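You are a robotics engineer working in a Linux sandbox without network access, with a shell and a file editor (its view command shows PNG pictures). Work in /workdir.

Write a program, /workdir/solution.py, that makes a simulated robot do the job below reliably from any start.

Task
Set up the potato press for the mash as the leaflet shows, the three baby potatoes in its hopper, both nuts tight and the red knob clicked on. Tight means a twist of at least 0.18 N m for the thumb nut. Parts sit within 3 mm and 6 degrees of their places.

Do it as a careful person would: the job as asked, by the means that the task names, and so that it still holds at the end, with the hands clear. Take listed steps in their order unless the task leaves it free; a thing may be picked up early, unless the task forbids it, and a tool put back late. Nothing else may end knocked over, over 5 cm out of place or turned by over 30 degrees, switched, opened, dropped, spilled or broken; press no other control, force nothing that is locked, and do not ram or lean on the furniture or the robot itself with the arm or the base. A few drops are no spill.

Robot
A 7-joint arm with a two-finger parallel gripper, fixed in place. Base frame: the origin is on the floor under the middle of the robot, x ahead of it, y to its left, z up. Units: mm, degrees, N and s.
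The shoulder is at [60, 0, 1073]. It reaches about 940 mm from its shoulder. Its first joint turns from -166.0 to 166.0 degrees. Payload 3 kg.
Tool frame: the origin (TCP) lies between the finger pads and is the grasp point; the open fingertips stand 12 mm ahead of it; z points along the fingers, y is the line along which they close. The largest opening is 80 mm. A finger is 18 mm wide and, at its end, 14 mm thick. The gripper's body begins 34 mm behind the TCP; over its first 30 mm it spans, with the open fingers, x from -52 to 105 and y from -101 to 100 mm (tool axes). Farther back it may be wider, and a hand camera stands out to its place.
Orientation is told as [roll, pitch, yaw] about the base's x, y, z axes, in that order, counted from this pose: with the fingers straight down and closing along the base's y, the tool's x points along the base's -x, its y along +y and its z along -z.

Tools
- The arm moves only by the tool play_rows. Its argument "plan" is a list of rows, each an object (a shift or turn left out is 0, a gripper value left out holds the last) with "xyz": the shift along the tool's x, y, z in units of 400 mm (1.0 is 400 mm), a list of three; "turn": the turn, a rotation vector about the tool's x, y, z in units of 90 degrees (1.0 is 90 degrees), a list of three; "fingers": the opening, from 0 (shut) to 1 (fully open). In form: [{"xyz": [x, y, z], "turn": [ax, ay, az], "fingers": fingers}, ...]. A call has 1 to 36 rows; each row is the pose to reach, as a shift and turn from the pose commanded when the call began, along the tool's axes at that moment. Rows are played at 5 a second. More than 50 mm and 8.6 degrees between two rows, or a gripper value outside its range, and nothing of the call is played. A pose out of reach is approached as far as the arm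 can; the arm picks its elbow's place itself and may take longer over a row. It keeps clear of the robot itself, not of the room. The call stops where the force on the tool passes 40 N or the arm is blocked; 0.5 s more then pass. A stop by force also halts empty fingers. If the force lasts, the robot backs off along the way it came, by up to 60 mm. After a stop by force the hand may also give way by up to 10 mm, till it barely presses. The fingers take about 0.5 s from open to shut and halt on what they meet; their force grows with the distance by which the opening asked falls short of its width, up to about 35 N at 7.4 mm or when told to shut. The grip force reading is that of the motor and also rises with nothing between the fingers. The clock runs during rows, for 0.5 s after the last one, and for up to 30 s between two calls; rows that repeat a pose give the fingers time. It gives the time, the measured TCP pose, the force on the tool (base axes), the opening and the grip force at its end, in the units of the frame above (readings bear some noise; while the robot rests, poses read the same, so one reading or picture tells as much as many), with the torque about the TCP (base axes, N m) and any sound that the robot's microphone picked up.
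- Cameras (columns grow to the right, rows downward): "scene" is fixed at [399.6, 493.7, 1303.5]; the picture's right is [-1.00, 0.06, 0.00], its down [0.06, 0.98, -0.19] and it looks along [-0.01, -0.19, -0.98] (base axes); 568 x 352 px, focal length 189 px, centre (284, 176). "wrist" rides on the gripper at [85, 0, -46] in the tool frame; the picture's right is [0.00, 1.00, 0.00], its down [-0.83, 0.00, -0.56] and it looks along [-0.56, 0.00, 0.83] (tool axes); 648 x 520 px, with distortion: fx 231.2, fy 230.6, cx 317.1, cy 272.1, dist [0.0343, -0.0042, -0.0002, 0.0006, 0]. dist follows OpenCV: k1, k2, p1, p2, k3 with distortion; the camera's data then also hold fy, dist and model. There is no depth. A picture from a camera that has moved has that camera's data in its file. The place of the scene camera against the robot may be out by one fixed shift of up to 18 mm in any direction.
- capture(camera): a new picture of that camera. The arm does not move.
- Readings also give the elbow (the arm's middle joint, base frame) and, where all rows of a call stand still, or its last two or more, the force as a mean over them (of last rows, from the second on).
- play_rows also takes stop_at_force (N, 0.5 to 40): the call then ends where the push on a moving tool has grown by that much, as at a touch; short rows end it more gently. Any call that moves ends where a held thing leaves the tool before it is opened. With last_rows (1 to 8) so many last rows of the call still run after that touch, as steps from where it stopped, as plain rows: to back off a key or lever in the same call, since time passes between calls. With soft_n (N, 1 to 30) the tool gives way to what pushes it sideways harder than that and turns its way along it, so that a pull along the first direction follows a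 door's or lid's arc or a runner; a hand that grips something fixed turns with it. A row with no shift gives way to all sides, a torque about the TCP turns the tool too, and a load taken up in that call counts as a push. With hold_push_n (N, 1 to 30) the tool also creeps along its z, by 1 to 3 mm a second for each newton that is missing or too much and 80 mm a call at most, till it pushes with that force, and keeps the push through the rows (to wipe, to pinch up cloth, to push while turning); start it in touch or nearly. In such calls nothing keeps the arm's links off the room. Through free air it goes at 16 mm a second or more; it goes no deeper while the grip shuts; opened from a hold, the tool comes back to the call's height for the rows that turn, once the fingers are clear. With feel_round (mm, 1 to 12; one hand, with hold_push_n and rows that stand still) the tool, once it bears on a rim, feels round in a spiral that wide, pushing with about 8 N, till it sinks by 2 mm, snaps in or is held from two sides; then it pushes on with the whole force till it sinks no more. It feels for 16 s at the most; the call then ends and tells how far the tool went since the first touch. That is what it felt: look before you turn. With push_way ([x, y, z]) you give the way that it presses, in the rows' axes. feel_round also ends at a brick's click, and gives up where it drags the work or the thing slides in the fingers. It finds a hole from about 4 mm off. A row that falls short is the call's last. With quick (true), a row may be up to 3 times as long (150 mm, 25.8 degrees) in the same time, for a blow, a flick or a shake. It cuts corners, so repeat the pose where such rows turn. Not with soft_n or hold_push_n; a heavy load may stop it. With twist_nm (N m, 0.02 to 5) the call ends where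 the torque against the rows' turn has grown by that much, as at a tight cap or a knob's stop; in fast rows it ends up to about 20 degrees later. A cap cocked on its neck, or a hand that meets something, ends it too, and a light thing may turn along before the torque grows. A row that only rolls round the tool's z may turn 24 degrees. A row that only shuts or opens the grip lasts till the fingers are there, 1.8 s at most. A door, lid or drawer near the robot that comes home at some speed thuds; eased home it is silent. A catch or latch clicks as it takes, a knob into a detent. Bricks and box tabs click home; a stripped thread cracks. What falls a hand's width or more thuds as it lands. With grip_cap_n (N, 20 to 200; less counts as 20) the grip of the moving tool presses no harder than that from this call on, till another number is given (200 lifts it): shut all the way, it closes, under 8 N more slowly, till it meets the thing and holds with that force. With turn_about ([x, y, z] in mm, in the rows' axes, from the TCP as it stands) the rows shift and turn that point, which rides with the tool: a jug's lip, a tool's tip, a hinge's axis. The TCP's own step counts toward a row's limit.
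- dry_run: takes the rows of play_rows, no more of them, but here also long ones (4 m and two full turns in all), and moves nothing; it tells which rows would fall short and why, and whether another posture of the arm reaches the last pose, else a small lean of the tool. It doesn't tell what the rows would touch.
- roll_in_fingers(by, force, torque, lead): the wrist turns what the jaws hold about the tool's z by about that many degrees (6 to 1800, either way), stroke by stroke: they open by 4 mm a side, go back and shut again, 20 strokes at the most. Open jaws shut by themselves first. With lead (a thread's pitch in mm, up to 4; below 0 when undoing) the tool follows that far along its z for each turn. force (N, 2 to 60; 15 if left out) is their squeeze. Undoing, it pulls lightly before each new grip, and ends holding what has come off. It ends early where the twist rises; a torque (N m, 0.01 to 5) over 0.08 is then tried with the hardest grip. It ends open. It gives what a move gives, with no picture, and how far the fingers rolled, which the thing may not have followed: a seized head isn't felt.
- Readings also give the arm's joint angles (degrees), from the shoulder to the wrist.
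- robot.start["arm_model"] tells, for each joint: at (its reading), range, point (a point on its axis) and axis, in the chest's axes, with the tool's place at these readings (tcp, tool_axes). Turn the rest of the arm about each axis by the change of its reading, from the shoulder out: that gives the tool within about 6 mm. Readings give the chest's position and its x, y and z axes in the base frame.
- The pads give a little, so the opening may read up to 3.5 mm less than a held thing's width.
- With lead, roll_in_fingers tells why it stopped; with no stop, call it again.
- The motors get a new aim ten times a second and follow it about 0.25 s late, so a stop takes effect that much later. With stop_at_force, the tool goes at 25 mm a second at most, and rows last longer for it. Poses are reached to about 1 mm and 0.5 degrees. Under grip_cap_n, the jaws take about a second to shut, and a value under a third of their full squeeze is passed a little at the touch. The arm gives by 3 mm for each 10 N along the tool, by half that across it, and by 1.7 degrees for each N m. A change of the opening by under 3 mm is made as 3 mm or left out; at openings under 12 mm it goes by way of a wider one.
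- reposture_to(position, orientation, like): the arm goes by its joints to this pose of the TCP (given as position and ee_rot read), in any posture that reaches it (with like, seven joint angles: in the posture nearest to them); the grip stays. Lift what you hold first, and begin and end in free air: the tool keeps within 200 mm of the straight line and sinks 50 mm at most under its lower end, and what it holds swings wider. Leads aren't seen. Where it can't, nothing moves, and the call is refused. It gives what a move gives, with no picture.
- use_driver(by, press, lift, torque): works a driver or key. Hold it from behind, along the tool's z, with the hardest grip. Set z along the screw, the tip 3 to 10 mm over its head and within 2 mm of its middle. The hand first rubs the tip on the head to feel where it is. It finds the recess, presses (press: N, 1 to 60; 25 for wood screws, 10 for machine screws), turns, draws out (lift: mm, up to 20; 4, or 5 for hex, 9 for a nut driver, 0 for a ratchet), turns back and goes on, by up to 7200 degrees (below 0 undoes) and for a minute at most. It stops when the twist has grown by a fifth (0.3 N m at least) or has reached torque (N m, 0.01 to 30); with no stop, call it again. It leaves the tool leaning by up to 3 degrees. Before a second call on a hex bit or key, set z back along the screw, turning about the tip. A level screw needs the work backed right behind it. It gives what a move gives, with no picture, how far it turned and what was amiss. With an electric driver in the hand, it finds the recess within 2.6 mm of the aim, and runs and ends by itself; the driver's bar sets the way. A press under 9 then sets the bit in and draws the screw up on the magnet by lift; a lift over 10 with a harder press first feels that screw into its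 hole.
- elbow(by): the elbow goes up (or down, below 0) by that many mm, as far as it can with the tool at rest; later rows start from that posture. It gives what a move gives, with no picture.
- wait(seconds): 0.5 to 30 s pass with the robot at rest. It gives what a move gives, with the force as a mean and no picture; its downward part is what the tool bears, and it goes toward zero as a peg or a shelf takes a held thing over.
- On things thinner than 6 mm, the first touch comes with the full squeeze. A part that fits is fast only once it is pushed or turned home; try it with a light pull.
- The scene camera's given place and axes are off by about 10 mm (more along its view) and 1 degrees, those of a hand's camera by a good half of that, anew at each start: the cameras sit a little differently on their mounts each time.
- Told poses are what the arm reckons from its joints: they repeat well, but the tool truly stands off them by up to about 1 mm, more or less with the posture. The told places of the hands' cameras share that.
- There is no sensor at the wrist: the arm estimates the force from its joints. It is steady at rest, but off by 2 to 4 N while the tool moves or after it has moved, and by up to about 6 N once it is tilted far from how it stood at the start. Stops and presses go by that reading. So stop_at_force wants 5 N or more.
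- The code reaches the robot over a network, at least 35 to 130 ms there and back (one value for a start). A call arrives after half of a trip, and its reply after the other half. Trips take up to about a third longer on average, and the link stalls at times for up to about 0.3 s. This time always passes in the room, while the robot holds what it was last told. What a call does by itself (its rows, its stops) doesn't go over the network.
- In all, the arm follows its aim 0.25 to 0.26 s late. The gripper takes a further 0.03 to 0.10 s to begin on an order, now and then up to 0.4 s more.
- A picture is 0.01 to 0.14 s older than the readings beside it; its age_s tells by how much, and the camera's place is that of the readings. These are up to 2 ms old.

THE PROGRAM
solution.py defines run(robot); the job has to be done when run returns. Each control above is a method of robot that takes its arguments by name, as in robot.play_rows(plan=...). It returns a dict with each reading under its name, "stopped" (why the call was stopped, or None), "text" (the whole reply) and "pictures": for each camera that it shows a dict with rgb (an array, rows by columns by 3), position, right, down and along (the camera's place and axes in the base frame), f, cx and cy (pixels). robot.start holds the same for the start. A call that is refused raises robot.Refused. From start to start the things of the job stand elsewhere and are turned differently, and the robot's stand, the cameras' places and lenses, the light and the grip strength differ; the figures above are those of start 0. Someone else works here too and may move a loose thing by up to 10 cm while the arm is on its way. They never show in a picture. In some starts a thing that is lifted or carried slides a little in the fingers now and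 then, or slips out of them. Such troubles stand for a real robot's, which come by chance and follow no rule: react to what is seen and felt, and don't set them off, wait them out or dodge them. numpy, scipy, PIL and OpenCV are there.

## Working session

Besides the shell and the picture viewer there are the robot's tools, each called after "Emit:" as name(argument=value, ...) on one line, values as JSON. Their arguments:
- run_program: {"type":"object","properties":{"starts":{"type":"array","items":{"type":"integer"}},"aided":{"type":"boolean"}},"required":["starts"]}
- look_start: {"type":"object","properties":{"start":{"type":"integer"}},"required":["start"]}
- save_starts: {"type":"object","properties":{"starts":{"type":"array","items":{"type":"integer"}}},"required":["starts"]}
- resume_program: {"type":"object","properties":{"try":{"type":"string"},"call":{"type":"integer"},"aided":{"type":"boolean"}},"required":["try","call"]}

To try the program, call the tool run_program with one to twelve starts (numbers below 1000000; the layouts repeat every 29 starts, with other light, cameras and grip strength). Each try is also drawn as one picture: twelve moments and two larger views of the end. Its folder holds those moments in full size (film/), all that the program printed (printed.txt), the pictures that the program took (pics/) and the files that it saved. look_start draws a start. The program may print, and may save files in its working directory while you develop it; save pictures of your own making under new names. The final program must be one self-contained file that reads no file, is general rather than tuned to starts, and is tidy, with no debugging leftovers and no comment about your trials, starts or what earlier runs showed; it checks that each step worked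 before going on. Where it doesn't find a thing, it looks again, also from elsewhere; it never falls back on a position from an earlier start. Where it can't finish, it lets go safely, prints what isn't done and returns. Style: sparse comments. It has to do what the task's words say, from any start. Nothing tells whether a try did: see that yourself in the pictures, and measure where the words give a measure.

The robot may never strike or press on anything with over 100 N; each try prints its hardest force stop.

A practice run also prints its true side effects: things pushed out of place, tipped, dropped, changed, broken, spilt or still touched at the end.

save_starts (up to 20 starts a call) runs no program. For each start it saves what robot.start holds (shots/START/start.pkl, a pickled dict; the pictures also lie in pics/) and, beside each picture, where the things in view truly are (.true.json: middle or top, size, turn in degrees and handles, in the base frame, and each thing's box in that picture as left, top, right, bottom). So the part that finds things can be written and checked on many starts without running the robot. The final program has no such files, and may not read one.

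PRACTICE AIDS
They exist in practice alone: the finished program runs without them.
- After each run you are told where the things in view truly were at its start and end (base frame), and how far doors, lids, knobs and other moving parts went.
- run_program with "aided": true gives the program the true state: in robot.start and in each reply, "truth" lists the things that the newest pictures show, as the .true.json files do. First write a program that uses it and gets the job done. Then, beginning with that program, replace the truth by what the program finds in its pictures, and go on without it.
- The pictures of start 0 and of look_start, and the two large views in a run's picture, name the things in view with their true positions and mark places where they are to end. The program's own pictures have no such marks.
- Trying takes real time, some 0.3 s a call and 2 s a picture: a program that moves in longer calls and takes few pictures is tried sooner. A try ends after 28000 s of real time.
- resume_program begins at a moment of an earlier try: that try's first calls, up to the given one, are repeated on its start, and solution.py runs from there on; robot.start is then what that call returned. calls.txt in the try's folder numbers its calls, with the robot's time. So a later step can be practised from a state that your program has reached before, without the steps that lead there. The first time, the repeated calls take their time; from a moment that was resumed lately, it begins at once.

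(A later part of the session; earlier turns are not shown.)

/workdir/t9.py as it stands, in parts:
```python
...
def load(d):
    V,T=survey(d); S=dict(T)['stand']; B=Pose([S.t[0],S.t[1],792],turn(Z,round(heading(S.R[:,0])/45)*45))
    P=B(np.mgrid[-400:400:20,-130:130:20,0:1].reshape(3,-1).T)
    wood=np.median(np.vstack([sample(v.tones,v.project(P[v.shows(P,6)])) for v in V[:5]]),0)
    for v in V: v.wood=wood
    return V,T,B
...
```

```bash
cd /workdir && cat src/p_job.py
```

```text
# ---------------------------------------------------------------- looking, taking and putting down

SURVEY_VIEWS = ((-70, 0, (0, 0, 60), 330), (0, -22, (0, 0, 130), 260), (0, 22, (0, -40, 60), 290),
                (80, 0, (0, -20, 60), 330), (170, 0, (0, -60, 60), 330), (170, 25, (0, -20, 60), 290))
TIPS = (0, 10, 20, 35, 50, 70, 95, 105)


class Mishap(Exception):
    """Something went wrong that another attempt may put right."""


def looking_at(target, distance, yaw, tilt=0.0):
    """The tool pose whose camera looks at a point from that distance."""
    R = pointing(yaw, tilt)
    return Pose(target - R @ (np.array([85, 0, -46]) + distance * np.array([-0.562, 0, 0.827])), R)


def way_out(tool):
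    """The steepest direction in which the open fingers slide off a part."""
    return unit(Z - tool.R[2, 1] * tool.R[:, 1])


def fit_in_hand(shape, held, view, others):
    slack = [0.5, 0.4, 0.5, 0.7, 0.7, 0.5]
    pose = refine(shape, view.tool @ held, [view], slack, others, (5, 3, 2), view.tool.R, pivot=held.inverse().t)
    return view.tool.inverse() @ pose


class Bench:
    """The arm, and what is known of the things on the table."""

    def __init__(self, robot):
        self.robot, self.arm = robot, Arm(robot)
        self.mount, self.wood = Pose(), USUAL_WOOD
        self.board = self.stand = self.seen_stand = None
        self.things, self.phantoms, self.overview = [], [], []
        self.load = self.held = self.seen_held = self.mishap = None

    @property
    def outward(self):
        return heading(self.board.R[:, 1])

    @property
    def spots(self):
        return self.board(np.mgrid[-540:601:60, -125:236:60, 0:1].reshape(3, -1).T)

    def look(self):
        picture = self.robot.capture(camera='wrist')['pictures']['wrist']
        return View(picture, self.arm.pose, self.arm.opening, self.mount, self.wood)

    def relief(self, without=None, extra=()):
        return Relief(self.board, [t for t in self.things if t is not without and t is not self.load] + list(extra))

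    def others(self, thing=None):
        """Shapes and poses of the things round this one, or of all."""
        return [(t.shape, t.pose) for t in self.things
                if t is not thing and (thing is None or np.linalg.norm((t.pose.t - thing.pose.t)[:2]) < 200)]

    def move(self, goal, **options):
        """Go to a pose, and go on if the load is reported lost while it is still felt."""
        for _ in range(4):
            if self.arm.move(goal, **options):
                return
            if not (self.holding() and 'left the tool' in (self.arm.reply['stopped'] or '')):
                break
            note('false alarm', self.arm.opening, self.arm.reply['grip_force'])
        raise Mishap(self.arm.reply['stopped'] or 'a pose was out of reach')

    def travel(self, goal, opening=None):
        """Go to a pose over the top of all that is in the way."""
        relief, start = self.relief(), self.arm.pose
        load = self.held(self.load.shape.cloud) if self.load else np.zeros((0, 3))
        height = max(start.t[2], goal.t[2])
        for _ in range(4):
            up, over = (within_reach(Pose([*p.t[:2], height], p.R)) for p in (start, goal))
            rise = relief.rise(Postures(glide(up, over, 15, 5)), max(self.arm.opening, opening or 0), load).max()
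            if rise < -10:
                break
            height += rise + 16
        if height > start.t[2] + 2:
            self.move(up, settle=0)
        if self.arm.elbow_astray:
            self.move(within_reach(up.shifted(25 * Z)), settle=0)
            self.arm.raise_elbow()
            note('elbow', self.arm.reply['joint angles'])
        if height > goal.t[2] + 2:
            self.move(over, opening=opening, settle=0)
            opening = None
        self.move(goal, opening=opening)

    def look_at(self, target, distance, yaw, tilt=0.0):
        self.travel(within_reach(looking_at(target, distance, self.outward + yaw, tilt)), 80)
        return self.look()

    def stand_hints(self):
        for name, picture in self.robot.start['pictures'].items():
            yield green_patch(View(picture, self.arm.pose if name == 'wrist' else None))
        for azimuth in (90, 45, 0, -45):
            self.arm.move(Pose(turn(Z, azimuth) @ [450, 0, BOARD_LEVEL + 300], pointing(azimuth)))
            yield green_patch(self.look())

    def find_stand(self):
        shape = SHAPES['stand']
        for hint in (hint for hint in self.stand_hints() if hint is not None):
            azimuth = heading(hint - ARM_SHOULDER)
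            self.arm.move(within_reach(looking_at(hint + 50 * Z, 330, azimuth)))
            frame = Pose([*hint[:2], BOARD_LEVEL])
            found = search(shape, [self.look()], frame, frame(np.mgrid[-30:31:60, -30:31:60, 0:1].reshape(3, -1).T))
            if found and found[0][0] > LEAST_MATCH['stand']:
                self.board = min(spun(shape, found[0][1]), key=lambda p: abs(wrap(heading(p.R[:, 1]) - azimuth)))
                self.stand = Thing('stand', self.board, True)
                self.things.append(self.stand)
                note('stand', found[0][0], self.board.t, self.outward)
                return
        raise Mishap('the stand is not to be seen')

    def sweep(self, height=260, back=50):
        views = []
        for u in (370, 185, 0, -185, -370):
            self.travel(within_reach(Pose(self.board((u, -back, height)), pointing(self.outward))), 80)
            views.append(self.look())
        return views

    def survey(self):
        """Calibrate the hand camera, measure the stand and find the parts."""
        views = self.sweep()
        for yaw, tilt, target, distance in SURVEY_VIEWS:
            self.arm.move(within_reach(looking_at(self.board(target), distance, self.outward + yaw, tilt)))
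            views.append(self.look())
        self.mount = calibrate(views)
        for view in views:
            view.camera = view.told @ self.mount
        wood = self.board(np.mgrid[-400:400:20, -130:130:20, 0:1].reshape(3, -1).T)
        self.wood = np.median(np.vstack([sample(v.tones, v.project(wood[v.shows(wood, 6)])) for v in views[:5]]), axis=0)
        for view in views:
            view.wood = self.wood
        self.measure_stand(views, 30)
        self.board = self.stand.pose
        note('stand', self.board.t, self.outward, match(self.stand.shape, self.board, views)[0] * 100, self.wood * 100, error(self, self.stand, views))
        self.follow_stand()
        self.take_stock(views[:5])

    def measure_stand(self, views, within):
        """Find the stand near where it is thought to be."""
        shape, steps, slack = self.stand.shape, np.arange(-within, within + 1, 3), [20, 20, 9, 0.01, 0.01, 9]
        score, pose = find_near(shape, self.stand.pose, views, np.eye(3), shape.middle, lattice(steps, steps, [0]),
                                lattice([0], [0], np.arange(-within, within + 1, 15) / 4), slack)
        if score < 0.6 * LEAST_MATCH['stand']:
            raise Mishap('the stand is not to be seen')
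        self.shift_stand(refine(shape, pose, views, slack) @ self.stand.pose.inverse())

    def shift_stand(self, change):
        for thing in self.things:
            if thing.seated:
                thing.pose = change @ thing.pose
        if self.seen_stand:
            self.seen_stand = change @ self.seen_stand

    def stand_is_at(self, pose, views):
        return match(self.stand.shape, pose, views, self.others(self.stand))[0] > 0.6 * LEAST_MATCH['stand']

    def follow_stand(self):
        """Follow the stand if it has been nudged; it is always seen from the same place, so the camera's errors cancel."""
        views = [self.look_at(self.stand.middle, 260, 0)]
        pose = refine(self.stand.shape, self.seen_stand or self.stand.pose, views, [3, 3, 0.01, 0.01, 0.01, 2],
                      self.others(self.stand), (6, 4, 3, 2, 2))
        if not self.stand_is_at(pose, views):
            raise Mishap('the stand has moved')
        self.seen_stand = self.seen_stand or pose
        self.shift_stand(pose @ self.seen_stand.inverse())
        note('follow', round(100 * match(self.stand.shape, pose, views, self.others(self.stand))[0]), self.board.local(self.stand.pose.t), 10 * wrap(heading(self.stand.pose.R[:, 1]) - self.outward), error(self, self.stand, views))

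    def missing(self, kind):
        return max(PARTS[kind] - sum(t.kind == kind for t in self.things), 0)

    def take_stock(self, views):
        """Forget the loose parts that are no longer where they were, and search for those that are missing."""
        self.overview, faint = views, []
        for thing in [t for t in self.things if not t.seated]:
            near, others = nearest_views(views, thing.middle), self.others(thing)
            thing.pose = settle(thing.shape, thing.pose, near, self.board, others)
            score = match(thing.shape, thing.pose, near, others)[0]
            if score < 1.3 * LEAST_MATCH[thing.kind]:
                note('gone', thing.kind, round(100 * score))
                self.things.remove(thing)
                faint.append((score, thing))
        for kind in filter(self.missing, PARTS):
            self.admit(kind, search(SHAPES[kind], views, self.board, self.spots, self.others()), 1.3)
        for score, thing in faint:
            self.admit(thing.kind, [(score, thing.pose)], 0.85)
        for kind in filter(self.missing, PARTS):
            self.admit(kind, search_widely(SHAPES[kind], views, self.board, self.spots, self.others()), 0.85)
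        self.phantoms = [t for t in self.phantoms if not self.missing(t.kind)]

    def admit(self, kind, finds, margin):
        for score, pose in finds:
            thing = Thing(kind, pose, doubtful=margin < 1)
            if score > margin * LEAST_MATCH[kind] and self.missing(kind) and self.plausible(thing):
                self.things.append(thing)
                note('found', kind, round(score * 100), margin, self.board.local(thing.middle), angle(pose.axis, Z), error(self, thing, self.overview))

    def disbelieve(self, thing):
        self.things.remove(thing)
        self.phantoms.append(thing)

    def plausible(self, thing):
        alike = [t for t in self.things if t.shape.colour == thing.shape.colour and thing.doubtful]
        return (all(overlap(thing, t) < 0.3 for t in self.things)
                and all(np.linalg.norm((t.middle - thing.middle)[:2]) > 15 for t in alike)
                and all(t.kind != thing.kind or thing.shape.apart(t.pose, thing.pose) > 6 for t in self.phantoms))

    def take(self, thing, tool):
        """Look at a part from close by, grasp it and lift it."""
        grasp, back, planned = thing.pose.inverse() @ tool, way_out(tool), thing.middle
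        self.travel(tool.shifted(65 * back), thing.hold.width + 2 * thing.hold.play)
        view, others = self.look(), self.others(thing)
        views = [view] + (nearest_views(self.overview, planned) if thing.tilt > 1 else [])
        thing.pose = settle(thing.shape, thing.pose, views, self.board, others, (6, 4, 3, 2))
        score = match(thing.shape, thing.pose, [view], others)[0]
        note('relook', round(score * 100), thing.middle - planned, error(self, thing, [view]))
        if score < 0.7 * LEAST_MATCH[thing.kind]:
            self.disbelieve(thing)
            raise Mishap(f'the {thing.kind} is not there')
        if np.linalg.norm(thing.middle - planned) > 5:
            raise Mishap(f'the {thing.kind} has moved')
        tool = thing.pose @ grasp
        self.move(tool.shifted(25 * back), settle=0)
        self.arm.move(tool, stop_at_force=10)
        if np.linalg.norm(self.arm.pose.t - tool.t) > 3:
            thing.blocked += (tool,)
            raise Mishap(f'the hand met something on its way to the {thing.kind}')
        if thing.kind == 'potato':
            self.close_softly()
        else:
            self.arm.shut()
        note('closed', self.arm.opening, self.arm.reply['grip_force'], tool.local(self.arm.pose.t))
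        if self.arm.opening < 1.5 or abs(self.arm.opening - thing.hold.width) > (8 if thing.kind == 'potato' else 5):
            raise Mishap(f'the fingers missed the {thing.kind}')
        tool = self.arm.pose
        thing.pose = thing.pose.shifted(tool.R[:, 1] * -tool.local(thing.pose(grasp.t))[1])
        if thing.kind != 'potato':
            self.inspect_grip(thing)
        self.load, self.held, thing.doubtful = thing, tool.inverse() @ thing.pose, False
        self.move(tool.shifted(50 * Z), step=20)

    def inspect_grip(self, thing):
        """See how a part stands between the shut fingers; from here a small one shows which way up it is."""
        view, shape, others = self.look(), thing.shape, self.others(thing)
        slack = [2, 2, 0.15, 0.3, 0.3, 0.01 if shape.round else 3]
        starts = [thing.pose, thing.pose @ shape.flip] if thing.kind in EASILY_UPSET and thing.tilt < 6 else [thing.pose]
        poses = [refine(shape, start, [view], slack, others, (8, 5, 3, 2)) for start in starts]
        scores = [match(shape, pose, [view], others)[0] for pose in poses]
        thing.pose = poses[np.argmax(scores)]
        note('gripped', *[round(100 * s) for s in scores], error(self, thing, [view]))
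        in_sight = Outline(shape, thing.pose, view, others).share > 0.1
        if np.argmax(scores) or (in_sight and scores[0] < 0.4 * LEAST_MATCH[thing.kind]):
            raise Mishap(f'the {thing.kind} is not held as planned')
        self.seen_held = fit_in_hand(shape, view.tool.inverse() @ thing.pose, view, others)

    def close_softly(self):
        """Close in on soft food a little at a time; the jaws only make such small changes by way of a wider opening."""
        for opening in np.arange(36, 25, -0.55):
            self.arm.fingers(opening)
            self.arm.read(self.robot.wait(seconds=0.5))
            if self.arm.reply['grip_force'] > 1.8:
                return
            self.arm.fingers(opening + 4)
        raise Mishap('the fingers missed the potato')

    def check_load(self):
        """Look at the load, follow it if it has slid in the fingers, and return by how much it has."""
        self.check_grip()
        if self.load.kind == 'potato':
            return 0.0
        view, thing = self.look(), self.load
        thing.pose = view.tool @ self.held
        shape, others, least = thing.shape, self.others(thing), LEAST_MATCH[thing.kind]
        now = fit_in_hand(shape, self.seen_held, view, others)
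        score = match(shape, view.tool @ now, [view], others)[0]
        by_the_wall = abs(self.held(shape.middle)[1]) > 20
        turns = lattice([-3, 0, 3] if by_the_wall else [0], np.arange(-18, 19, 3),
                        np.arange(-9, 10, 3) if by_the_wall and not shape.round else [0])
        note('in hand', round(score * 100), end=' ')
        for sideways in (0, 9):
            shifts = lattice(np.arange(-sideways, sideways + 1, 1.5), [0], np.arange(-6, 13, 1.0))
            slack = [0.5 + sideways / 6, 0.7, 2, 2, 4, 3 if by_the_wall else 0.7]
            better, pose = find_near(shape, view.tool @ self.seen_held, [view], view.tool.R, self.held.inverse().t, shifts, turns,
                                     slack, others)
            note(round(better * 100), end=' ')
            if better > max(1.2 * score + 0.03 + shape.apart(pose, view.tool @ now) / 200, 0.5 * least):
                score, now = better, view.tool.inverse() @ pose
                note('SLID', end=' ')
        note(now(shape.middle) - self.seen_held(shape.middle), turn_vector(now.R @ self.seen_held.R.T), self.arm.opening, end=' ')
        if score < 0.25 * least:
            raise Mishap(f'the {thing.kind} is askew in the fingers')
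        slide = shape.apart(now, self.seen_held)
        self.held, self.seen_held = now @ self.seen_held.inverse() @ self.held, now
        thing.pose = view.tool @ self.held
        note(error(self, thing, [view], view.tool.R))
        return slide

    def lower(self, place, feeling=False):
        """Bring the load down to a place; False if it catches on the way."""
        goal = place @ self.held.inverse()
        for attempt in range(3 if feeling else 2):
            if attempt == 2:
                self.feel_round()
                goal = Pose([*self.arm.pose.t[:2], min(goal.t[2], self.arm.pose.t[2])], goal.R)
            self.arm.move(goal, stop_at_force=8, step=4)
            note('down', self.arm.pose.t[2] - goal.t[2], (self.arm.reply['stopped'] or '')[:40], self.arm.reply.get('heard', ''))
            self.check_grip()
            if self.arm.pose.t[2] - goal.t[2] < 2:
                return True
        return False

    def feel_round(self):
        start = self.arm.pose
        self.arm.read(self.robot.play_rows(plan=[{}] * 5, hold_push_n=6, feel_round=4, push_way=(-Z @ start.R).tolist()))
        note('felt', self.arm.pose.t - start.t, (self.arm.reply['stopped'] or '')[:70])

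    def holding(self):
        return (self.load is not None and self.arm.opening > max(self.load.hold.width - 9, 1.5)
                and self.arm.reply['grip_force'] > 0.7)

    def check_grip(self):
        if not self.holding():
            raise Mishap(f'the {self.load.kind} has slipped out')

    def release(self):
        thing, tool = self.load, self.arm.pose
        thing.pose = tool @ self.held
        self.arm.fingers(self.arm.opening + 8)
        if self.arm.reply.get('heard'): note('released', self.arm.reply['heard'])
        self.load = None
        self.move(tool.shifted(60 * way_out(tool)), step=20)

    def finished(self, steps):
        return [Thing(step.kind, self.stand.pose @ Pose(step.seat), True) for step in steps]

    def free_places(self, thing):
        """Places on the board at which a thing stands clear of all others and can be taken from above."""
        relief, shape = self.relief(thing, self.finished(STEPS)), thing.shape
        spots = self.board(np.mgrid[-380:381:20, -120:121:20, 0:1].reshape(3, -1).T)
        gaps = cKDTree(np.vstack([t.pose(t.shape.points) for t in self.things if t is not thing])[:, :2]).query(spots[:, :2])[0]
        u, v, _ = abs(self.board.local(spots)).T
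        room = np.minimum(gaps - 15, np.minimum(BOARD_HALF[0] - u, BOARD_HALF[1] - v) - 8) - shape.radius
        held = Pose(thing.hold.at + thing.hold.above * Z, pointing(0)).inverse()
        rated = []
        for k in np.flatnonzero(room > min(room.max() - 3, 0)):
            places = [Pose(spots[k], self.board.R @ turn(Z, spin)) for spin in range(0, 360, 30)]
            cost = put_choice(thing, held, places, thing.hold.give, relief).cost
            rated.append((cost - min(room[k], 50) / 80 + np.linalg.norm(spots[k] - thing.pose.t) / 2000, places))
        return [place for _, places in sorted(rated, key=lambda entry: entry[0])[:6] for place in places]

    def rest_choice(self, thing, held, places, tip, relief):
        """The best way to set a thing down, tipped by so many degrees to spare the hand that much lean."""
        turns = [turn(np.cross(p.R @ held.R[2], -Z), tip) @ p.R for p in places]
        places = [Pose(resting(self.board, thing.shape, R, p.t[None])[0], R) for p, R in zip(places, turns)]
        return put_choice(thing, held, places, 4 + tip / 20, relief)

    def set_down(self, places):
        """Put the load down at one of these places, as nearly upright as the hand can."""
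        thing, relief = self.load, self.relief()
        choices = (self.rest_choice(thing, self.held, places, tip, relief) for tip in TIPS)
        choice = next((choice for choice in choices if choice.cost < np.inf), None)
        if not choice:
            raise Mishap(f'there is no way to set the {thing.kind} down')
        place = choice.tool @ self.held
        note('parking', thing.kind, self.board.local(place.t), angle(place.axis, Z), 'lean', angle(choice.tool.axis, -Z))
        self.travel(choice.tool.shifted(20 * Z))
        with contextlib.suppress(Mishap):
            self.check_load()
        self.check_grip()
        self.lower(place)
        self.release()
        if angle(place.axis, Z) > 1:
            self.take_stock(self.sweep())
        else:
            thing.pose = settle(thing.shape, place, [self.look()], self.board, self.others(thing), (8, 6, 4, 3, 2))

    def park(self, thing):
        """Move a part to a free place on the board; one that has fallen over is turned towards upright."""
        places, relief = self.free_places(thing), self.relief(thing)
        either_way = [thing.pose]
        if thing.shape.reversible and thing.tilt > 45:
            either_way.append(thing.pose @ thing.shape.flip)
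        for tip, pose in itertools.product([tip for tip in TIPS if tip <= max(thing.tilt - 20, 0)], either_way):
            thing.pose = pose
            picks = pick_choices(thing, relief)
            pick = plan_transfer(thing, picks, lambda held: self.rest_choice(thing, held, places, tip, relief))
            if pick.tool:
                self.take(thing, pick.tool)
                return self.set_down(places)
        if thing.doubtful:
            self.disbelieve(thing)
        raise Mishap(f'there is no way to move the {thing.kind}')

    def free_hand(self):
        """Get the hand empty and clear, whatever it was doing."""
        if self.holding() and not self.load.seated:
            self.arm.move(self.arm.pose.shifted(40 * Z), step=10)
            with contextlib.suppress(Mishap, self.robot.Refused):
                return self.set_down(self.free_places(self.load))
            if self.holding():
                self.arm.move(Pose([*self.arm.pose.t[:2], self.board.t[2]], self.arm.pose.R), stop_at_force=6, step=4)
        self.load = None
        self.arm.fingers(min(self.arm.opening + 10, 80))
        self.arm.move(self.arm.pose.shifted(50 * way_out(self.arm.pose)), step=10)
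```

```bash
cd /workdir && cat src/q_job.py
```

```text
# ---------------------------------------------------------------- the job

class Job(Bench):
    def seated(self, kind):
        return [t for t in self.things if t.kind == kind and t.seated]

    def on_rod(self, above=0.0):
        """The point in line with the plunger's rod that lies so much higher than its end."""
        plunger, = self.seated('plunger')
        return plunger.pose(Z * (plunger.shape.height + above / plunger.pose.axis[2]))

    def places(self, step):
        """The poses at which the step's part may be let go."""
        seat = self.stand.pose @ Pose(step.seat)
        if step.kind == 'potato':
            ring = [seat @ Pose(R=turn(Z, a)) @ Pose(23 * Y) for a in range(0, 360, 10)]
            # They go a third of the way round from each other, or the plunger would tip over on them.
            gaps = [min([np.linalg.norm((t.pose.t - p.t)[:2]) for t in self.seated('potato')], default=0) for p in ring]
            misfits = abs(np.array(gaps) - 40)
            return [q for p, misfit in zip(ring, misfits) if misfit < misfits.min() + 1.5 for q in spun(SHAPES['potato'], p)]
        if step.kind == 'knob':
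            seat.t = self.on_rod(1)
        return spun(SHAPES[step.kind], seat.shifted(Z * (12 if step.kind == 'nut' else 0.4)))

    def in_the_way(self, thing):
        """Whether the growing press would put a loose part out of the hand's reach before its turn has come."""
        if thing.seated or np.linalg.norm(self.stand.pose.local(thing.middle)[:2]) > 170:
            return False
        before = STEPS[:max(k for k, step in enumerate(STEPS) if step.kind == thing.kind)]
        still_loose = [t for t in self.things if t is not thing and all(step.kind != t.kind for step in before)]
        picks = pick_choices(thing, Relief(self.board, still_loose + self.finished(before)))
        return not picks or picks[0].cost > 1.2

    def clear_the_way(self):
        for attempt in range(4):
            with self.noting():
                self.recover(attempt)
                for thing in list(filter(self.in_the_way, self.things)):
                    note('===== clear', thing.kind)
                    self.park(thing)
                return

    def fetch(self, step):
        """Take the step's part in a way that lets it be fitted; where there is none, stand it somewhere better first."""
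        for _ in range(4):
            loose = [t for t in self.things if t.kind == step.kind and not t.seated]
            if not loose:
                raise Mishap(f'the {step.kind} is not to be seen')
            places, best, chosen = self.places(step), Choice(), None
            for thing in [t for t in loose if t.tilt < (30 if t.shape.radius > 25 else 6)]:
                relief = self.relief(thing)
                picks = [p for p in pick_choices(thing, relief) if step.kind != 'nut' or angle(p.tool.axis, -Z) < 1]
                pick = plan_transfer(thing, picks, lambda held: put_choice(thing, held, places, step.fall - 1.2, relief))
                if pick.cost < best.cost:
                    best, chosen = pick, thing
            if chosen:
                note('pick', self.board.local(chosen.middle), 'lean', angle(best.tool.axis, -Z), 'cost', best.cost)
                return self.take(chosen, best.tool)
            self.park(max(loose, key=lambda t: len(pick_choices(t, self.relief(t)))))
        raise Mishap(f'there is no way to take the {step.kind}')

    def hover(self, step):
        """Carry the load to just over its entry and return the place that it is to go down to."""
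        for _ in range(3):
            choice = put_choice(self.load, self.held, self.places(step), step.fall, self.relief())
            if choice.cost == np.inf:
                raise Mishap(f'the {step.kind} is held the wrong way')
            place = choice.tool @ self.held
            if step.kind == 'nut':
                place.R = pointing(heading(place.t - ARM_SHOULDER) + TWIST_MIDDLE + 90) @ self.held.R
            over = place.shifted(Z * max(self.stand.pose.t[2] + step.entry + 8 - place.t[2], 8))
            if step.kind in ON_ROD:
                over.t = self.on_rod(8)
            self.travel(over @ self.held.inverse())
            if self.check_load() < 3:
                break
        self.move(over @ self.held.inverse())
        return place

    def insert(self, step):
        """Thread the load in and let go of it once it is seen to have come down straight."""
        for attempt in range(4):
            place = self.hover(step)
            if step.kind in ON_ROD:
                over_posts = self.stand.pose.t[2] + POST_TOP + 3
                depth = min(14, self.on_rod()[2] - over_posts)
                if not self.lower(Pose(self.on_rod(5 - depth) - 5 * Z, place.R), attempt > 0):
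                    continue
                self.move(Pose([*place.t[:2], over_posts], place.R) @ self.held.inverse(), step=3)
            if self.lower(place, attempt > 0):
                if step.entry == HOPPER_TOP:
                    return self.release()
                self.check_load()
                if self.load.shape.apart(self.load.pose, place) < 6:
                    return self.release()
        raise Mishap(f'the {step.kind} does not go in')

    def check_seat(self, thing, seat):
        """Record a part as seated if it is seen at its seat, from one side or another."""
        shape, others, least = thing.shape, self.others(thing), LEAST_MATCH[thing.kind]
        seat = min(spun(shape, seat), key=lambda p: np.linalg.norm(turn_vector(p.R @ thing.pose.R.T)))
        thing.pose, thing.seated, views = seat, True, []
        distance = 260 - 0.6 * self.board.local(seat.t)[2]
        for yaw in (None, -60, 60):
            views.append(self.look() if yaw is None else self.look_at(seat(shape.middle), distance, yaw))
            pose = refine(shape, seat, views, [1, 1, 0.5, 0.7, 0.7, 0.01 if shape.round else 1], others, (5, 3, 2, 2))
            score = match(shape, pose, views, others)[0] * (shape.apart(pose, seat) < 3.3)
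            note('seat', round(score * 100), seat.local(pose(shape.middle)) - shape.middle, angle(pose.axis, Z), 'true', truly(self, thing, views, seat))
            if score > 0.8 * least:
                return
        tilts, steps = np.arange(-24, 25, 8), np.arange(-18, 19, 3)
        best, pose = find_near(shape, seat, views[1:], np.eye(3), shape.middle, lattice(steps, steps, np.arange(0, 25, 3)),
                               lattice(tilts, tilts, [0] if shape.round else tilts), [3] * 6, others)
        note('seat at best', round(best * 100), seat.local(pose(shape.middle)) - shape.middle, angle(pose.axis, Z))
        off = np.linalg.norm(pose(shape.middle) - seat(shape.middle)) if thing.kind in FASTENERS else shape.apart(pose, seat)
        faintly = not thing.doubtful and score > 0.4 * least and best < 1.3 * score
        if not (faintly or (best > 0.8 * least and off < 5)):
            thing.pose, thing.seated = pose, thing.kind in FASTENERS
            raise Mishap(f'the {thing.kind} does not sit')

    def measure_plunger(self):
        """Find how the plunger rests on the potatoes, for its rod has to go through what follows."""
        thing = next(t for t in self.things if t.kind == 'plunger')
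        views = [self.look_at(self.stand.pose((0, 0, 195)), 150, yaw) for yaw in (-45, 45)]
        score, pose = find_plunger(thing.pose, self.stand.pose.t, views, self.others(thing))
        note('plunger', round(100 * score), self.stand.pose.local(pose((0, 0, 92))), angle(pose.axis, Z), error(self, Thing('plunger', pose), views))
        if score < (1.15 if thing.doubtful else 0.7) * LEAST_MATCH['plunger']:
            raise Mishap('the plunger is not in the hopper')
        thing.pose, thing.seated, thing.doubtful = pose, True, False

    def count_potatoes(self, side):
        """Find the potatoes that lie in the hopper; a coarse picture shows those in its shadow best."""
        self.travel(within_reach(Pose(self.stand.pose(turn(Z, side) @ [0, 70, 215]), pointing(self.outward + side))), 80)
        view, shape = self.look().shrunk(3), SHAPES['potato']
        walls = [(t.shape, t.pose) for t in self.seated('hopper')]
        shifts = np.mgrid[-32:33:1.5, -32:33:1.5, 0:1].reshape(3, -1).T
        shifts = shifts[np.linalg.norm(shifts, axis=1) < 32]
        poses = [self.stand.pose @ Pose((0, 0, 87), turn(Z, yaw)) for yaw in range(0, 180, 30)]
        scores = np.array([match(shape, pose, [view], shifts=shifts) for pose in poses])
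        self.things = [t for t in self.things if t not in self.seated('potato')]
        for _ in range(self.missing('potato')):
            k, n = np.unravel_index(scores.argmax(), scores.shape)
            pose = refine(shape, poses[k].shifted(shifts[n]), [view], [3, 3, 0.5, 0.1, 0.1, 20], walls)
            score = match(shape, pose, [view], walls)[0]
            note('potato in hopper', round(score * 100), self.stand.pose.local(pose(shape.middle)), error(self, Thing('potato', pose), [view]))
            if score < 0.75 * LEAST_MATCH['potato']:
                break
            self.things.append(Thing('potato', pose, True))
            scores[:, np.linalg.norm(shifts - shifts[n], axis=1) < 22] = 0
        return len(self.seated('potato'))

    def verify(self, step, thing):
        """Look whether the step's part is in its place."""
        if step.kind == 'potato':
            thing.seated = True
            if all(self.count_potatoes(side) < step.number for side in (0, -60, 60)):
                raise Mishap('the potato is not in the hopper')
        elif step.kind == 'plunger':
            self.measure_plunger()
        else:
            self.check_seat(thing, thing.pose if step.kind == 'knob' else self.stand.pose @ Pose(step.seat))
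        if step.kind == 'bowl':
            thing.seated = False
            self.follow_stand()
            thing.seated = True
        if step.kind == 'bar':
            self.measure_plunger()
            if np.linalg.norm(self.on_rod(thing.middle[2] - self.on_rod()[2]) - thing.middle) > 11:
                thing.seated = False
                raise Mishap('the rod does not pass through the bar')

    def in_place(self, step):
        """Whether the step's part is in its seat already; one that is not plainly on the table may have dropped there."""
        seat = self.stand.pose @ Pose(step.seat)
        if len(self.seated(step.kind)) >= step.number:
            self.verify(step, min(self.seated(step.kind), key=lambda t: np.linalg.norm(t.pose.t - seat.t)))
            return True
        doubtful = [t for t in self.things if t.kind == step.kind and t.doubtful and not t.seated]
        if not (doubtful or self.missing(step.kind)) or step.kind in FASTENERS:
            return False
        before, thing = self.things, Thing(step.kind, seat, doubtful=True)
        self.things = [t for t in before if t not in doubtful] + [thing]
        with contextlib.suppress(Mishap):
            self.verify(step, thing)
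            return True
        self.things = before
        return False

    def load_height(self):
        return self.stand.pose.local((self.arm.pose @ self.held).t)[2]

    def roll(self, degrees, step, **options):
        count = int(np.ceil(abs(degrees) / step))
        plan = [{'turn': [0, 0, degrees * (k + 1) / count / 90]} for k in range(count)]
        self.arm.read(self.robot.play_rows(plan=plan, **options))
        return self.arm.reply['moment'][2]

    def start_nut(self):
        """Set the nut on the tip of its post and turn it till the thread holds it."""
        self.arm.move(self.arm.pose.shifted(Z * (POST_TOP - 7 - self.load_height())), stop_at_force=5, step=1)
        note('nut touch', self.load_height(), self.arm.force)
        self.feel_round()
        note('nut felt', self.load_height())
        for _ in range(2):
            self.roll(100, 12, hold_push_n=4)
        note('nut turned', self.load_height(), self.arm.opening)
        start = self.arm.pose
        self.arm.move(start.shifted(5 * Z), stop_at_force=6, step=0.7)
        note('nut pulled', self.arm.pose.t - start.t, self.arm.force)
        self.check_grip()
        if self.arm.pose.t[2] - start.t[2] > 3.5:
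            return False
        self.arm.move(start, step=1)
        return self.load_height() > POST_TOP - 8

    def tighten(self):
        """Turn the nut on with the full grip; True once the wrist, whose readings scatter, has felt enough twist."""
        self.arm.move(Pose(self.arm.pose.t, pointing(heading(self.arm.pose.t - ARM_SHOULDER) + TWIST_MIDDLE + 50)))
        idle = np.mean([self.roll(2.5, 3) for _ in range(12)])
        self.arm.shut()
        self.check_grip()
        twists = [self.roll(2.5, 3) - idle for _ in range(6)]
        while len(twists) < 30 and np.mean(twists[-6:]) < TIGHT + 0.12:
            twists.append(self.roll(2.5, 3) - idle)
        note('tighten', round(idle * 100), np.round(np.array(twists) * 100), self.arm.reply.get('heard', ''))
        # A weak grip rides over the knurl before that, and then the peaks of the twist count.
        return len(twists) < 30 or ndimage.uniform_filter1d(twists, 5)[2:-6].max() > TIGHT + 0.04

    def fit_nut(self, step):
        self.hover(step)
        grip = self.held.inverse()
        if np.linalg.norm(grip.t[:2]) > 2.5 or grip.t[2] > self.load.shape.height + 7 or angle(grip.axis, -Z) > 4:
            raise Mishap('the nut has shifted in the fingers')
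        if not self.start_nut():
            raise Mishap('the nut does not take the thread')
        self.load.pose, self.load.seated = self.stand.pose @ Pose(step.seat), True
        for turns in range(2, 18, 2):
            self.arm.read(self.robot.roll_in_fingers(by=720, force=15, torque=0.3, lead=PITCH))
            note('rolled', self.load_height(), self.arm.reply.get('fingers rolled'), self.arm.reply['stopped'], self.arm.reply.get('heard', ''))
            if self.arm.reply['stopped'] or turns >= 6:
                if self.tighten():
                    return self.release()
                self.arm.fingers(self.load.hold.width + 12)
        raise Mishap('the nut does not get tight')

    def fit_knob(self, step):
        place, rod_end = self.hover(step), self.stand.pose.local(self.on_rod())[2]
        self.arm.move(place.shifted(-20 * Z) @ self.held.inverse(), stop_at_force=5, step=1)
        note('knob touch', self.load_height())
        if self.load_height() > rod_end - 3:
            self.feel_round()
        touch = self.arm.pose
        for force in (10, 15, 20, 25, 30, 40, 50):
            if not 2 < rod_end - self.load_height() < 18:
                raise Mishap('the knob is not on the rod')
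            if force <= 30:
                self.arm.read(self.robot.play_rows(plan=[{}] * 8, hold_push_n=force, push_way=(-Z @ self.arm.pose.R).tolist()))
            else:
                self.arm.move(touch, step=5)
                self.arm.move(touch.shifted(-(4 + 0.3 * force) * Z), step=1 if force == 40 else 2.5)
            note('knob', force, self.load_height(), self.arm.reply.get('heard', ''), self.arm.opening, self.arm.force, self.arm.reply['stopped'])
            if 'snap' in self.arm.reply.get('heard', ''):
                self.load.seated = True
                return self.release()
        raise Mishap('the knob does not click')

    @contextlib.contextmanager
    def noting(self):
        """Note a mishap for the next attempt to put right."""
        try:
            yield
        except Mishap as mishap:
            note('MISHAP', mishap, 'at', self.board.local(self.arm.pose.t), sounds(self.arm))
            self.mishap = mishap

    def recover(self, attempt):
        """After a mishap, empty the hand and look over the table again, from a new place each time."""
        if self.mishap:
            self.free_hand()
            views = self.sweep(*((290, 90), (260, 50), (230, 10))[attempt % 3])
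            if not self.stand_is_at(self.stand.pose, views[1:4]):
                self.measure_stand(views[1:4], 105)
            self.take_stock(views)
            self.mishap = None

    def carry_out(self, step):
        fit = {'nut': self.fit_nut, 'knob': self.fit_knob}.get(step.kind, self.insert)
        for attempt in range(8):
            note('=====', step.kind, 't', self.arm.reply['time_s'])
            with self.noting():
                self.recover(attempt)
                if not self.in_place(step):
                    if step.kind in ('spacer', 'cradle', 'hopper', 'bar', 'nut'):
                        self.follow_stand()
                    if step.kind == 'knob' or (step.kind in ON_ROD and attempt):
                        self.measure_plunger()
                    self.fetch(step)
                    thing = self.load
                    fit(step)
                    self.verify(step, thing)
                return
            # A fastener that has taken hold cannot be fetched again.
            if step.kind in FASTENERS and len(self.seated(step.kind)) == step.number:
                break
        raise self.mishap


def run(robot):
    job, left = Job(robot), list(STEPS)
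    try:
        job.find_stand()
        job.survey()
        job.clear_the_way()
        while left:
            job.carry_out(left[0])
            left.pop(0)
    except (Mishap, robot.Refused) as trouble:
        print(f'Stopped, as {trouble}. Not done:', ', '.join(step.kind for step in left))
        job.free_hand()
    job.arm.move(within_reach(job.arm.pose.shifted(60 * Z)))
```

```bash
cd /workdir && cat src/a_head.py src/m_arm.py && cat dev.py | head -120 && ls runs/041 runs/041/* | head -60
```

```text
"""Assemble the potato press: find each part with the hand camera, fit it, and check that it sits."""
import contextlib
import copy
import functools
import itertools
from dataclasses import dataclass

import cv2
import numpy as np
from scipy import ndimage
from scipy.optimize import least_squares
from scipy.spatial import ConvexHull, cKDTree
from scipy.spatial.transform import Rotation

X, Y, Z = np.eye(3)
FINGERS_DOWN = np.diag([-1.0, 1.0, -1.0])


def unit(v):
    v = np.asarray(v, float)
    return v / np.maximum(np.linalg.norm(v, axis=-1, keepdims=True), 1e-9)


def dot(a, b):
    return (a * b).sum(-1)


def turn(axis, degrees):
    return Rotation.from_rotvec(unit(axis) * degrees, degrees=True).as_matrix()


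def turn_vector(R):
    return Rotation.from_matrix(R).as_rotvec(degrees=True)


def angle(a, b):
    return np.degrees(np.arccos(np.clip(unit(a) @ unit(b), -1, 1)))


def swing(a, b):
    """The least rotation that takes direction a to direction b."""
    axis = np.cross(a, b)
    return turn(axis if np.linalg.norm(axis) > 1e-9 else X, angle(a, b))


def heading(v):
    return np.degrees(np.arctan2(v[1], v[0]))


def wrap(degrees):
    return (degrees + 180) % 360 - 180


class Pose:
    def __init__(self, t=(0, 0, 0), R=np.eye(3)):
        self.t, self.R = np.array(t, float), np.array(R, float)

    def __call__(self, points):
        return np.asarray(points, float) @ self.R.T + self.t

    def __matmul__(self, other):
        return Pose(self(other.t), self.R @ other.R)

    def local(self, points):
        return (np.asarray(points, float) - self.t) @ self.R

    def inverse(self):
        return Pose(-self.t @ self.R, self.R.T)

    def shifted(self, by):
        return Pose(self.t + by, self.R)

    def turned(self, R, about):
        return Pose(about + R @ (self.t - about), R @ self.R)

    @property
    def axis(self):
        return self.R[:, 2]


def level(pose):
    return Pose(pose.t, swing(pose.axis, Z) @ pose.R)


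# ---------------------------------------------------------------- the arm

ARM_SHOULDER = np.array([60.0, 0.0, 1073.0])
UPPER_ARM, FOREARM, FOREARM_KINK, WRIST_TO_TCP, WRIST_OFFSET = 327.0, 393.0, 12.1, 207.0, 88.0
TWIST_MIDDLE, TWIST_RANGE, LONGEST_STRETCH = 45.0, 148.0, 713.0


def pointing(yaw, tilt=0.0):
    """Fingers down with the camera looking towards yaw; a positive tilt leans them to the camera's side."""
    return turn(Z, yaw) @ turn(Y, tilt) @ FINGERS_DOWN


class Postures:
    """How the arm stands, elbow up, at each of some tool poses."""

    def __init__(self, tools):
        self.t, self.R = np.array([p.t for p in tools]), np.array([p.R for p in tools])
        x, z = self.R[:, :, 0], self.R[:, :, 2]
        self.wrist = self.t - WRIST_TO_TCP * z
        for _ in range(4):
            self.stretch = np.linalg.norm(self.wrist - ARM_SHOULDER, axis=1)
            cosine = (self.stretch ** 2 + FOREARM ** 2 - UPPER_ARM ** 2) / (2 * self.stretch * FOREARM)
            droop = np.arccos(np.clip(cosine, -1, 1))[:, None] + np.radians(FOREARM_KINK)
            line = unit(self.wrist - ARM_SHOULDER)
            left = unit(np.cross(Z, line))
            self.forearm = line * np.cos(droop) - np.cross(line, left) * np.sin(droop)
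            bend = np.cross(self.forearm, z)
            inward = unit(np.cross(bend + 0.6 * left, z))
            self.wrist = self.t - WRIST_TO_TCP * z + WRIST_OFFSET * inward
        self.stretch = np.linalg.norm(self.wrist - ARM_SHOULDER, axis=1)
        self.hinge = np.cross(z, inward)
        self.twist = wrap(np.degrees(np.arctan2(-dot(self.hinge, x), dot(inward, x))) - TWIST_MIDDLE)
        self.lean = np.degrees(np.arccos(np.clip(-z[:, 2], -1, 1)))
        self.fine = ((self.stretch < LONGEST_STRETCH) & (self.stretch > 300) & (abs(self.twist) < TWIST_RANGE)
                     & (dot(bend, left) > -0.2) & (abs(self.hinge[:, 2]) < 0.6) & (self.lean < 68))
        self.strain = ((self.lean / 45) ** 2 + (self.twist / 300) ** 2 + (np.maximum(self.stretch - 680, 0) / 30) ** 2
                       + 2 * self.hinge[:, 2] ** 2)


def within_reach(tool):
    """The pose, drawn in towards the shoulder as far as needed."""
    for _ in range(3):
        excess = Postures([tool]).stretch[0] - LONGEST_STRETCH
        if excess > 0:
            tool = tool.shifted(unit((ARM_SHOULDER - tool.t) * [1, 1, 0]) * excess)
    return tool


def glide(start, goal, step, step_turn):
    """Poses from start to goal, eased at both ends, turning the way that the last joint allows."""
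    def attitude(pose):
        lean = swing(-Z, pose.axis)
        twist = heading(-(lean.T @ pose.R)[:, 0]) - heading(pose.t - ARM_SHOULDER)
        return np.r_[pose.t, turn_vector(lean), wrap(twist - TWIST_MIDDLE) + TWIST_MIDDLE + heading(pose.t - ARM_SHOULDER)]

    a, b = attitude(start), attitude(goal)
    change = b - a
    count = int(np.ceil(max(np.linalg.norm(change[:3]) / step, np.linalg.norm(change[3:]) / step_turn, 1)))
    shares = np.cumsum([0.5] + [1] * (count - 1) + [0.5]) / count if count > 1 else [1.0]
    rows = [a + change * s for s in shares]
    return [Pose(r[:3], turn(r[3:6], np.linalg.norm(r[3:6])) @ pointing(r[6])) for r in rows]


class Arm:
    def __init__(self, robot):
        self.robot, self.model = robot, robot.start['arm_model']
        self.read(robot.start)

    def read(self, reply):
        attitude = Rotation.from_euler('xyz', reply['ee_rot'], degrees=True).as_matrix()
        self.pose, self.opening, self.reply = Pose(reply['position'], attitude @ FINGERS_DOWN), reply['opening'], reply
        self.force = np.array(reply.get('mean force', reply['wrist_force']), float)
        return not reply['stopped'] and not any('out of reach' in key for key in reply)

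    def row(self, pose):
        return {'xyz': (self.pose.local(pose.t) / 400).tolist(), 'turn': (turn_vector(self.pose.R.T @ pose.R) / 90).tolist()}

    def move(self, goal, opening=None, step=40.0, settle=2, **options):
        """Go straight to a pose; False if the arm was stopped or fell short."""
        path = glide(self.pose, goal, step, 7.5) + [goal] * settle
        fingers = {} if opening is None else {'fingers': float(np.clip(opening / 80, 0, 1))}
        while path:
            near = itertools.takewhile(lambda p: np.linalg.norm(turn_vector(p.R @ self.pose.R.T)) < 170, path[:36])
            plan = [self.row(p) for p in near]
            plan[0].update(fingers)
            path, fingers = path[len(plan):], {}
            if not self.read(self.robot.play_rows(plan=plan, **options)):
                return False
        return True

    def tool_at(self, joints):
        pose = Pose(self.model['tcp'], np.transpose(self.model['tool_axes']))
        changes = np.subtract(joints, self.model['at'])
        for axis, point, change in reversed(list(zip(self.model['axis'], self.model['point'], changes))):
            pose = pose.turned(turn(axis, change), np.array(point))
        return pose

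    @property
    def elbow_astray(self):
        left = unit(np.cross(Z, Postures([self.pose]).wrist[0] - ARM_SHOULDER))
        return abs((self.reply['elbow'] - ARM_SHOULDER) @ left) > 25

    def raise_elbow(self):
        """Swing the elbow back over the line from shoulder to wrist, where the clearances count on it."""
        now = np.array(self.reply['joint angles'])
        goal = self.tool_at(now)

        def misses(joints):
            tool = self.tool_at(joints)
            return np.r_[tool.t - goal.t, 5 * turn_vector(tool.R @ goal.R.T), joints[2], 0.01 * (joints - now)]

        low, high = np.transpose(self.model['range'])
        like = least_squares(misses, np.clip(now, low + 1, high - 1), bounds=(low, high)).x.tolist()
        with contextlib.suppress(self.robot.Refused):
            self.read(self.robot.reposture_to(position=self.reply['position'], orientation=self.reply['ee_rot'], like=like))

    def fingers(self, opening):
        return self.read(self.robot.play_rows(plan=[{'fingers': float(np.clip(opening / 80, 0, 1))}]))

    def shut(self):
        """Grip with the full force; a stop by force halts the fingers, so they are then told again."""
        for _ in range(3):
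            if self.fingers(0):
                return


import glob,pickle,sys,time,os
exec(''.join(open(f).read() for f in sorted(glob.glob('/workdir/src/*.py'))))
np.set_printoptions(suppress=True,precision=2,linewidth=200)
def L(f): return pickle.load(open(f,'rb'))
def mount(x): return Pose(x[:3],Rotation.from_rotvec(x[3:6],degrees=True).as_matrix())
def oldview(f,m=Pose()):
    d=L(f); v=View(d['pic'],Pose(d['p'],d['R']),80,m); v.truth=d['truth']; return v
def overlay(v,items,centre=None,half=60,size=480,label=''):
    c=v.project(centre if centre is not None else items[0][1](items[0][0].middle)); k=size/(2*half)
    M=np.array([[k,0,size/2-k*c[0]],[0,k,size/2-k*c[1]]])
    im=cv2.warpAffine(np.ascontiguousarray(v.rgb[...,::-1]),M,(size,size),flags=cv2.INTER_CUBIC)
    im=(255*(im/255.)**0.75).astype(np.uint8)
    for sh,po in items:
        o=Outline(sh,po,v,most=2000)
        for q,w in zip(v.project(po(o.points))@M[:,:2].T+M[:,2],o.weight): cv2.circle(im,tuple((q*8).astype(int)),8,(255,0,255),-1,cv2.LINE_AA,3)
    cv2.putText(im,label,(4,16),0,0.5,(0,255,255),1); return im
def sheet(ims,cols,f='v/a.png'):
    ims=list(ims)
    while len(ims)%cols: ims.append(ims[0]*0)
    cv2.imwrite(f,np.vstack([np.hstack(ims[i:i+cols]) for i in range(0,len(ims),cols)]))
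NAMES={'catch bowl':'bowl','black spacer':'spacer','hopper cradle':'cradle','steel hopper':'hopper','ricing disc':'disc','boiled baby potato':'potato','plunger':'plunger','cross bar':'bar','guide bush':'bush','thumb nut':'nut','palm knob':'knob','press stand':'stand'}
SV='s0 s1 s2 s3 s4 c0 c1 c2 c3 c4 c5'.split()
DIRS=sorted(glob.glob('/workdir/runs/010_*')+glob.glob('/workdir/runs/013_*'))
def survey(d):
    c=L(d+'/cache.pkl'); m=Pose(*c['m']); return [oldview(f'{d}/{n}.pkl',m) for n in SV],[(k,Pose(t,R)) for k,t,R in c['truth']]
import json
def runviews(d):
    """views of a debug run, index as in its log (1-based -> list index-1)"""
    M=L(d+'/meta.pkl'); fs=sorted(f for f in glob.glob(d+'/pics/*_wrist.png') if not f.endswith('/000_wrist.png')); fs=fs[len(fs)-len(M):]
    class Lazy:
        meta=M
        def __len__(s): return len(M)
        def __getitem__(s,i):
            m=M[i-1]; f=fs[i-1]; j=json.load(open(f[:-4]+'.json')); j['rgb']=cv2.imread(f)[...,::-1]
            mo=M[-1]['mount']; v=View(j,Pose(*m['tool']),m['opening'],Pose(*mo),M[-1].get('wood',USUAL_WOOD)); v.truth=m['truth']; v.file=f
            v.things=[Thing(k,Pose(*p),s_) for k,p,s_ in m['things']]; v.load=None if m['load'] is None else v.things[m['load']]
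            v.held=m['held'] and Pose(*m['held']); v.seen_held=m.get('seen_held') and Pose(*m['seen_held']); v.board=m['board'] and Pose(*m['board']); return v
    return Lazy()
def crop(v,c,half=100,size=400,label=''):
    return overlay(v,[],c,half,size,label)ls: cannot access 'runs/041': No such file or directory
ls: cannot access 'runs/041/*': No such file or directory
```

```bash
cd /workdir && ls -d runs/041* && ls runs/041_244* runs/041_244*/pics runs/041_244*/film | head -150 | tr '\n' ' '; ls shots | tr '\n' ' '; python3 -c "
import json
d=json.load(open('shots/12/pics/000_scene.true.json')) if 0 else None
"; ls shots/12 shots/12/pics
```

```text
runs/041_start234
runs/041_start235
runs/041_start236
runs/041_start237
runs/041_start238
runs/041_start239
runs/041_start240
runs/041_start241
runs/041_start242
runs/041_start243
runs/041_start244
runs/041_start245
0 1 10 11 12 13 14 15 16 17 18 19 2 20 21 22 23 24 25 26 27 28 29 3 30 31 32 33 34 35 36 37 38 39 4 5 6 7 8 9 shots/12:
pics
start.pkl

shots/12/pics:
000_scene.json
000_scene.png
000_scene.true.json
000_wrist.json
000_wrist.png
000_wrist.true.jsonls: cannot access 'runs/041_244*': No such file or directory
ls: cannot access 'runs/041_244*/pics': No such file or directory
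ls: cannot access 'runs/041_244*/film': No such file or directory
```

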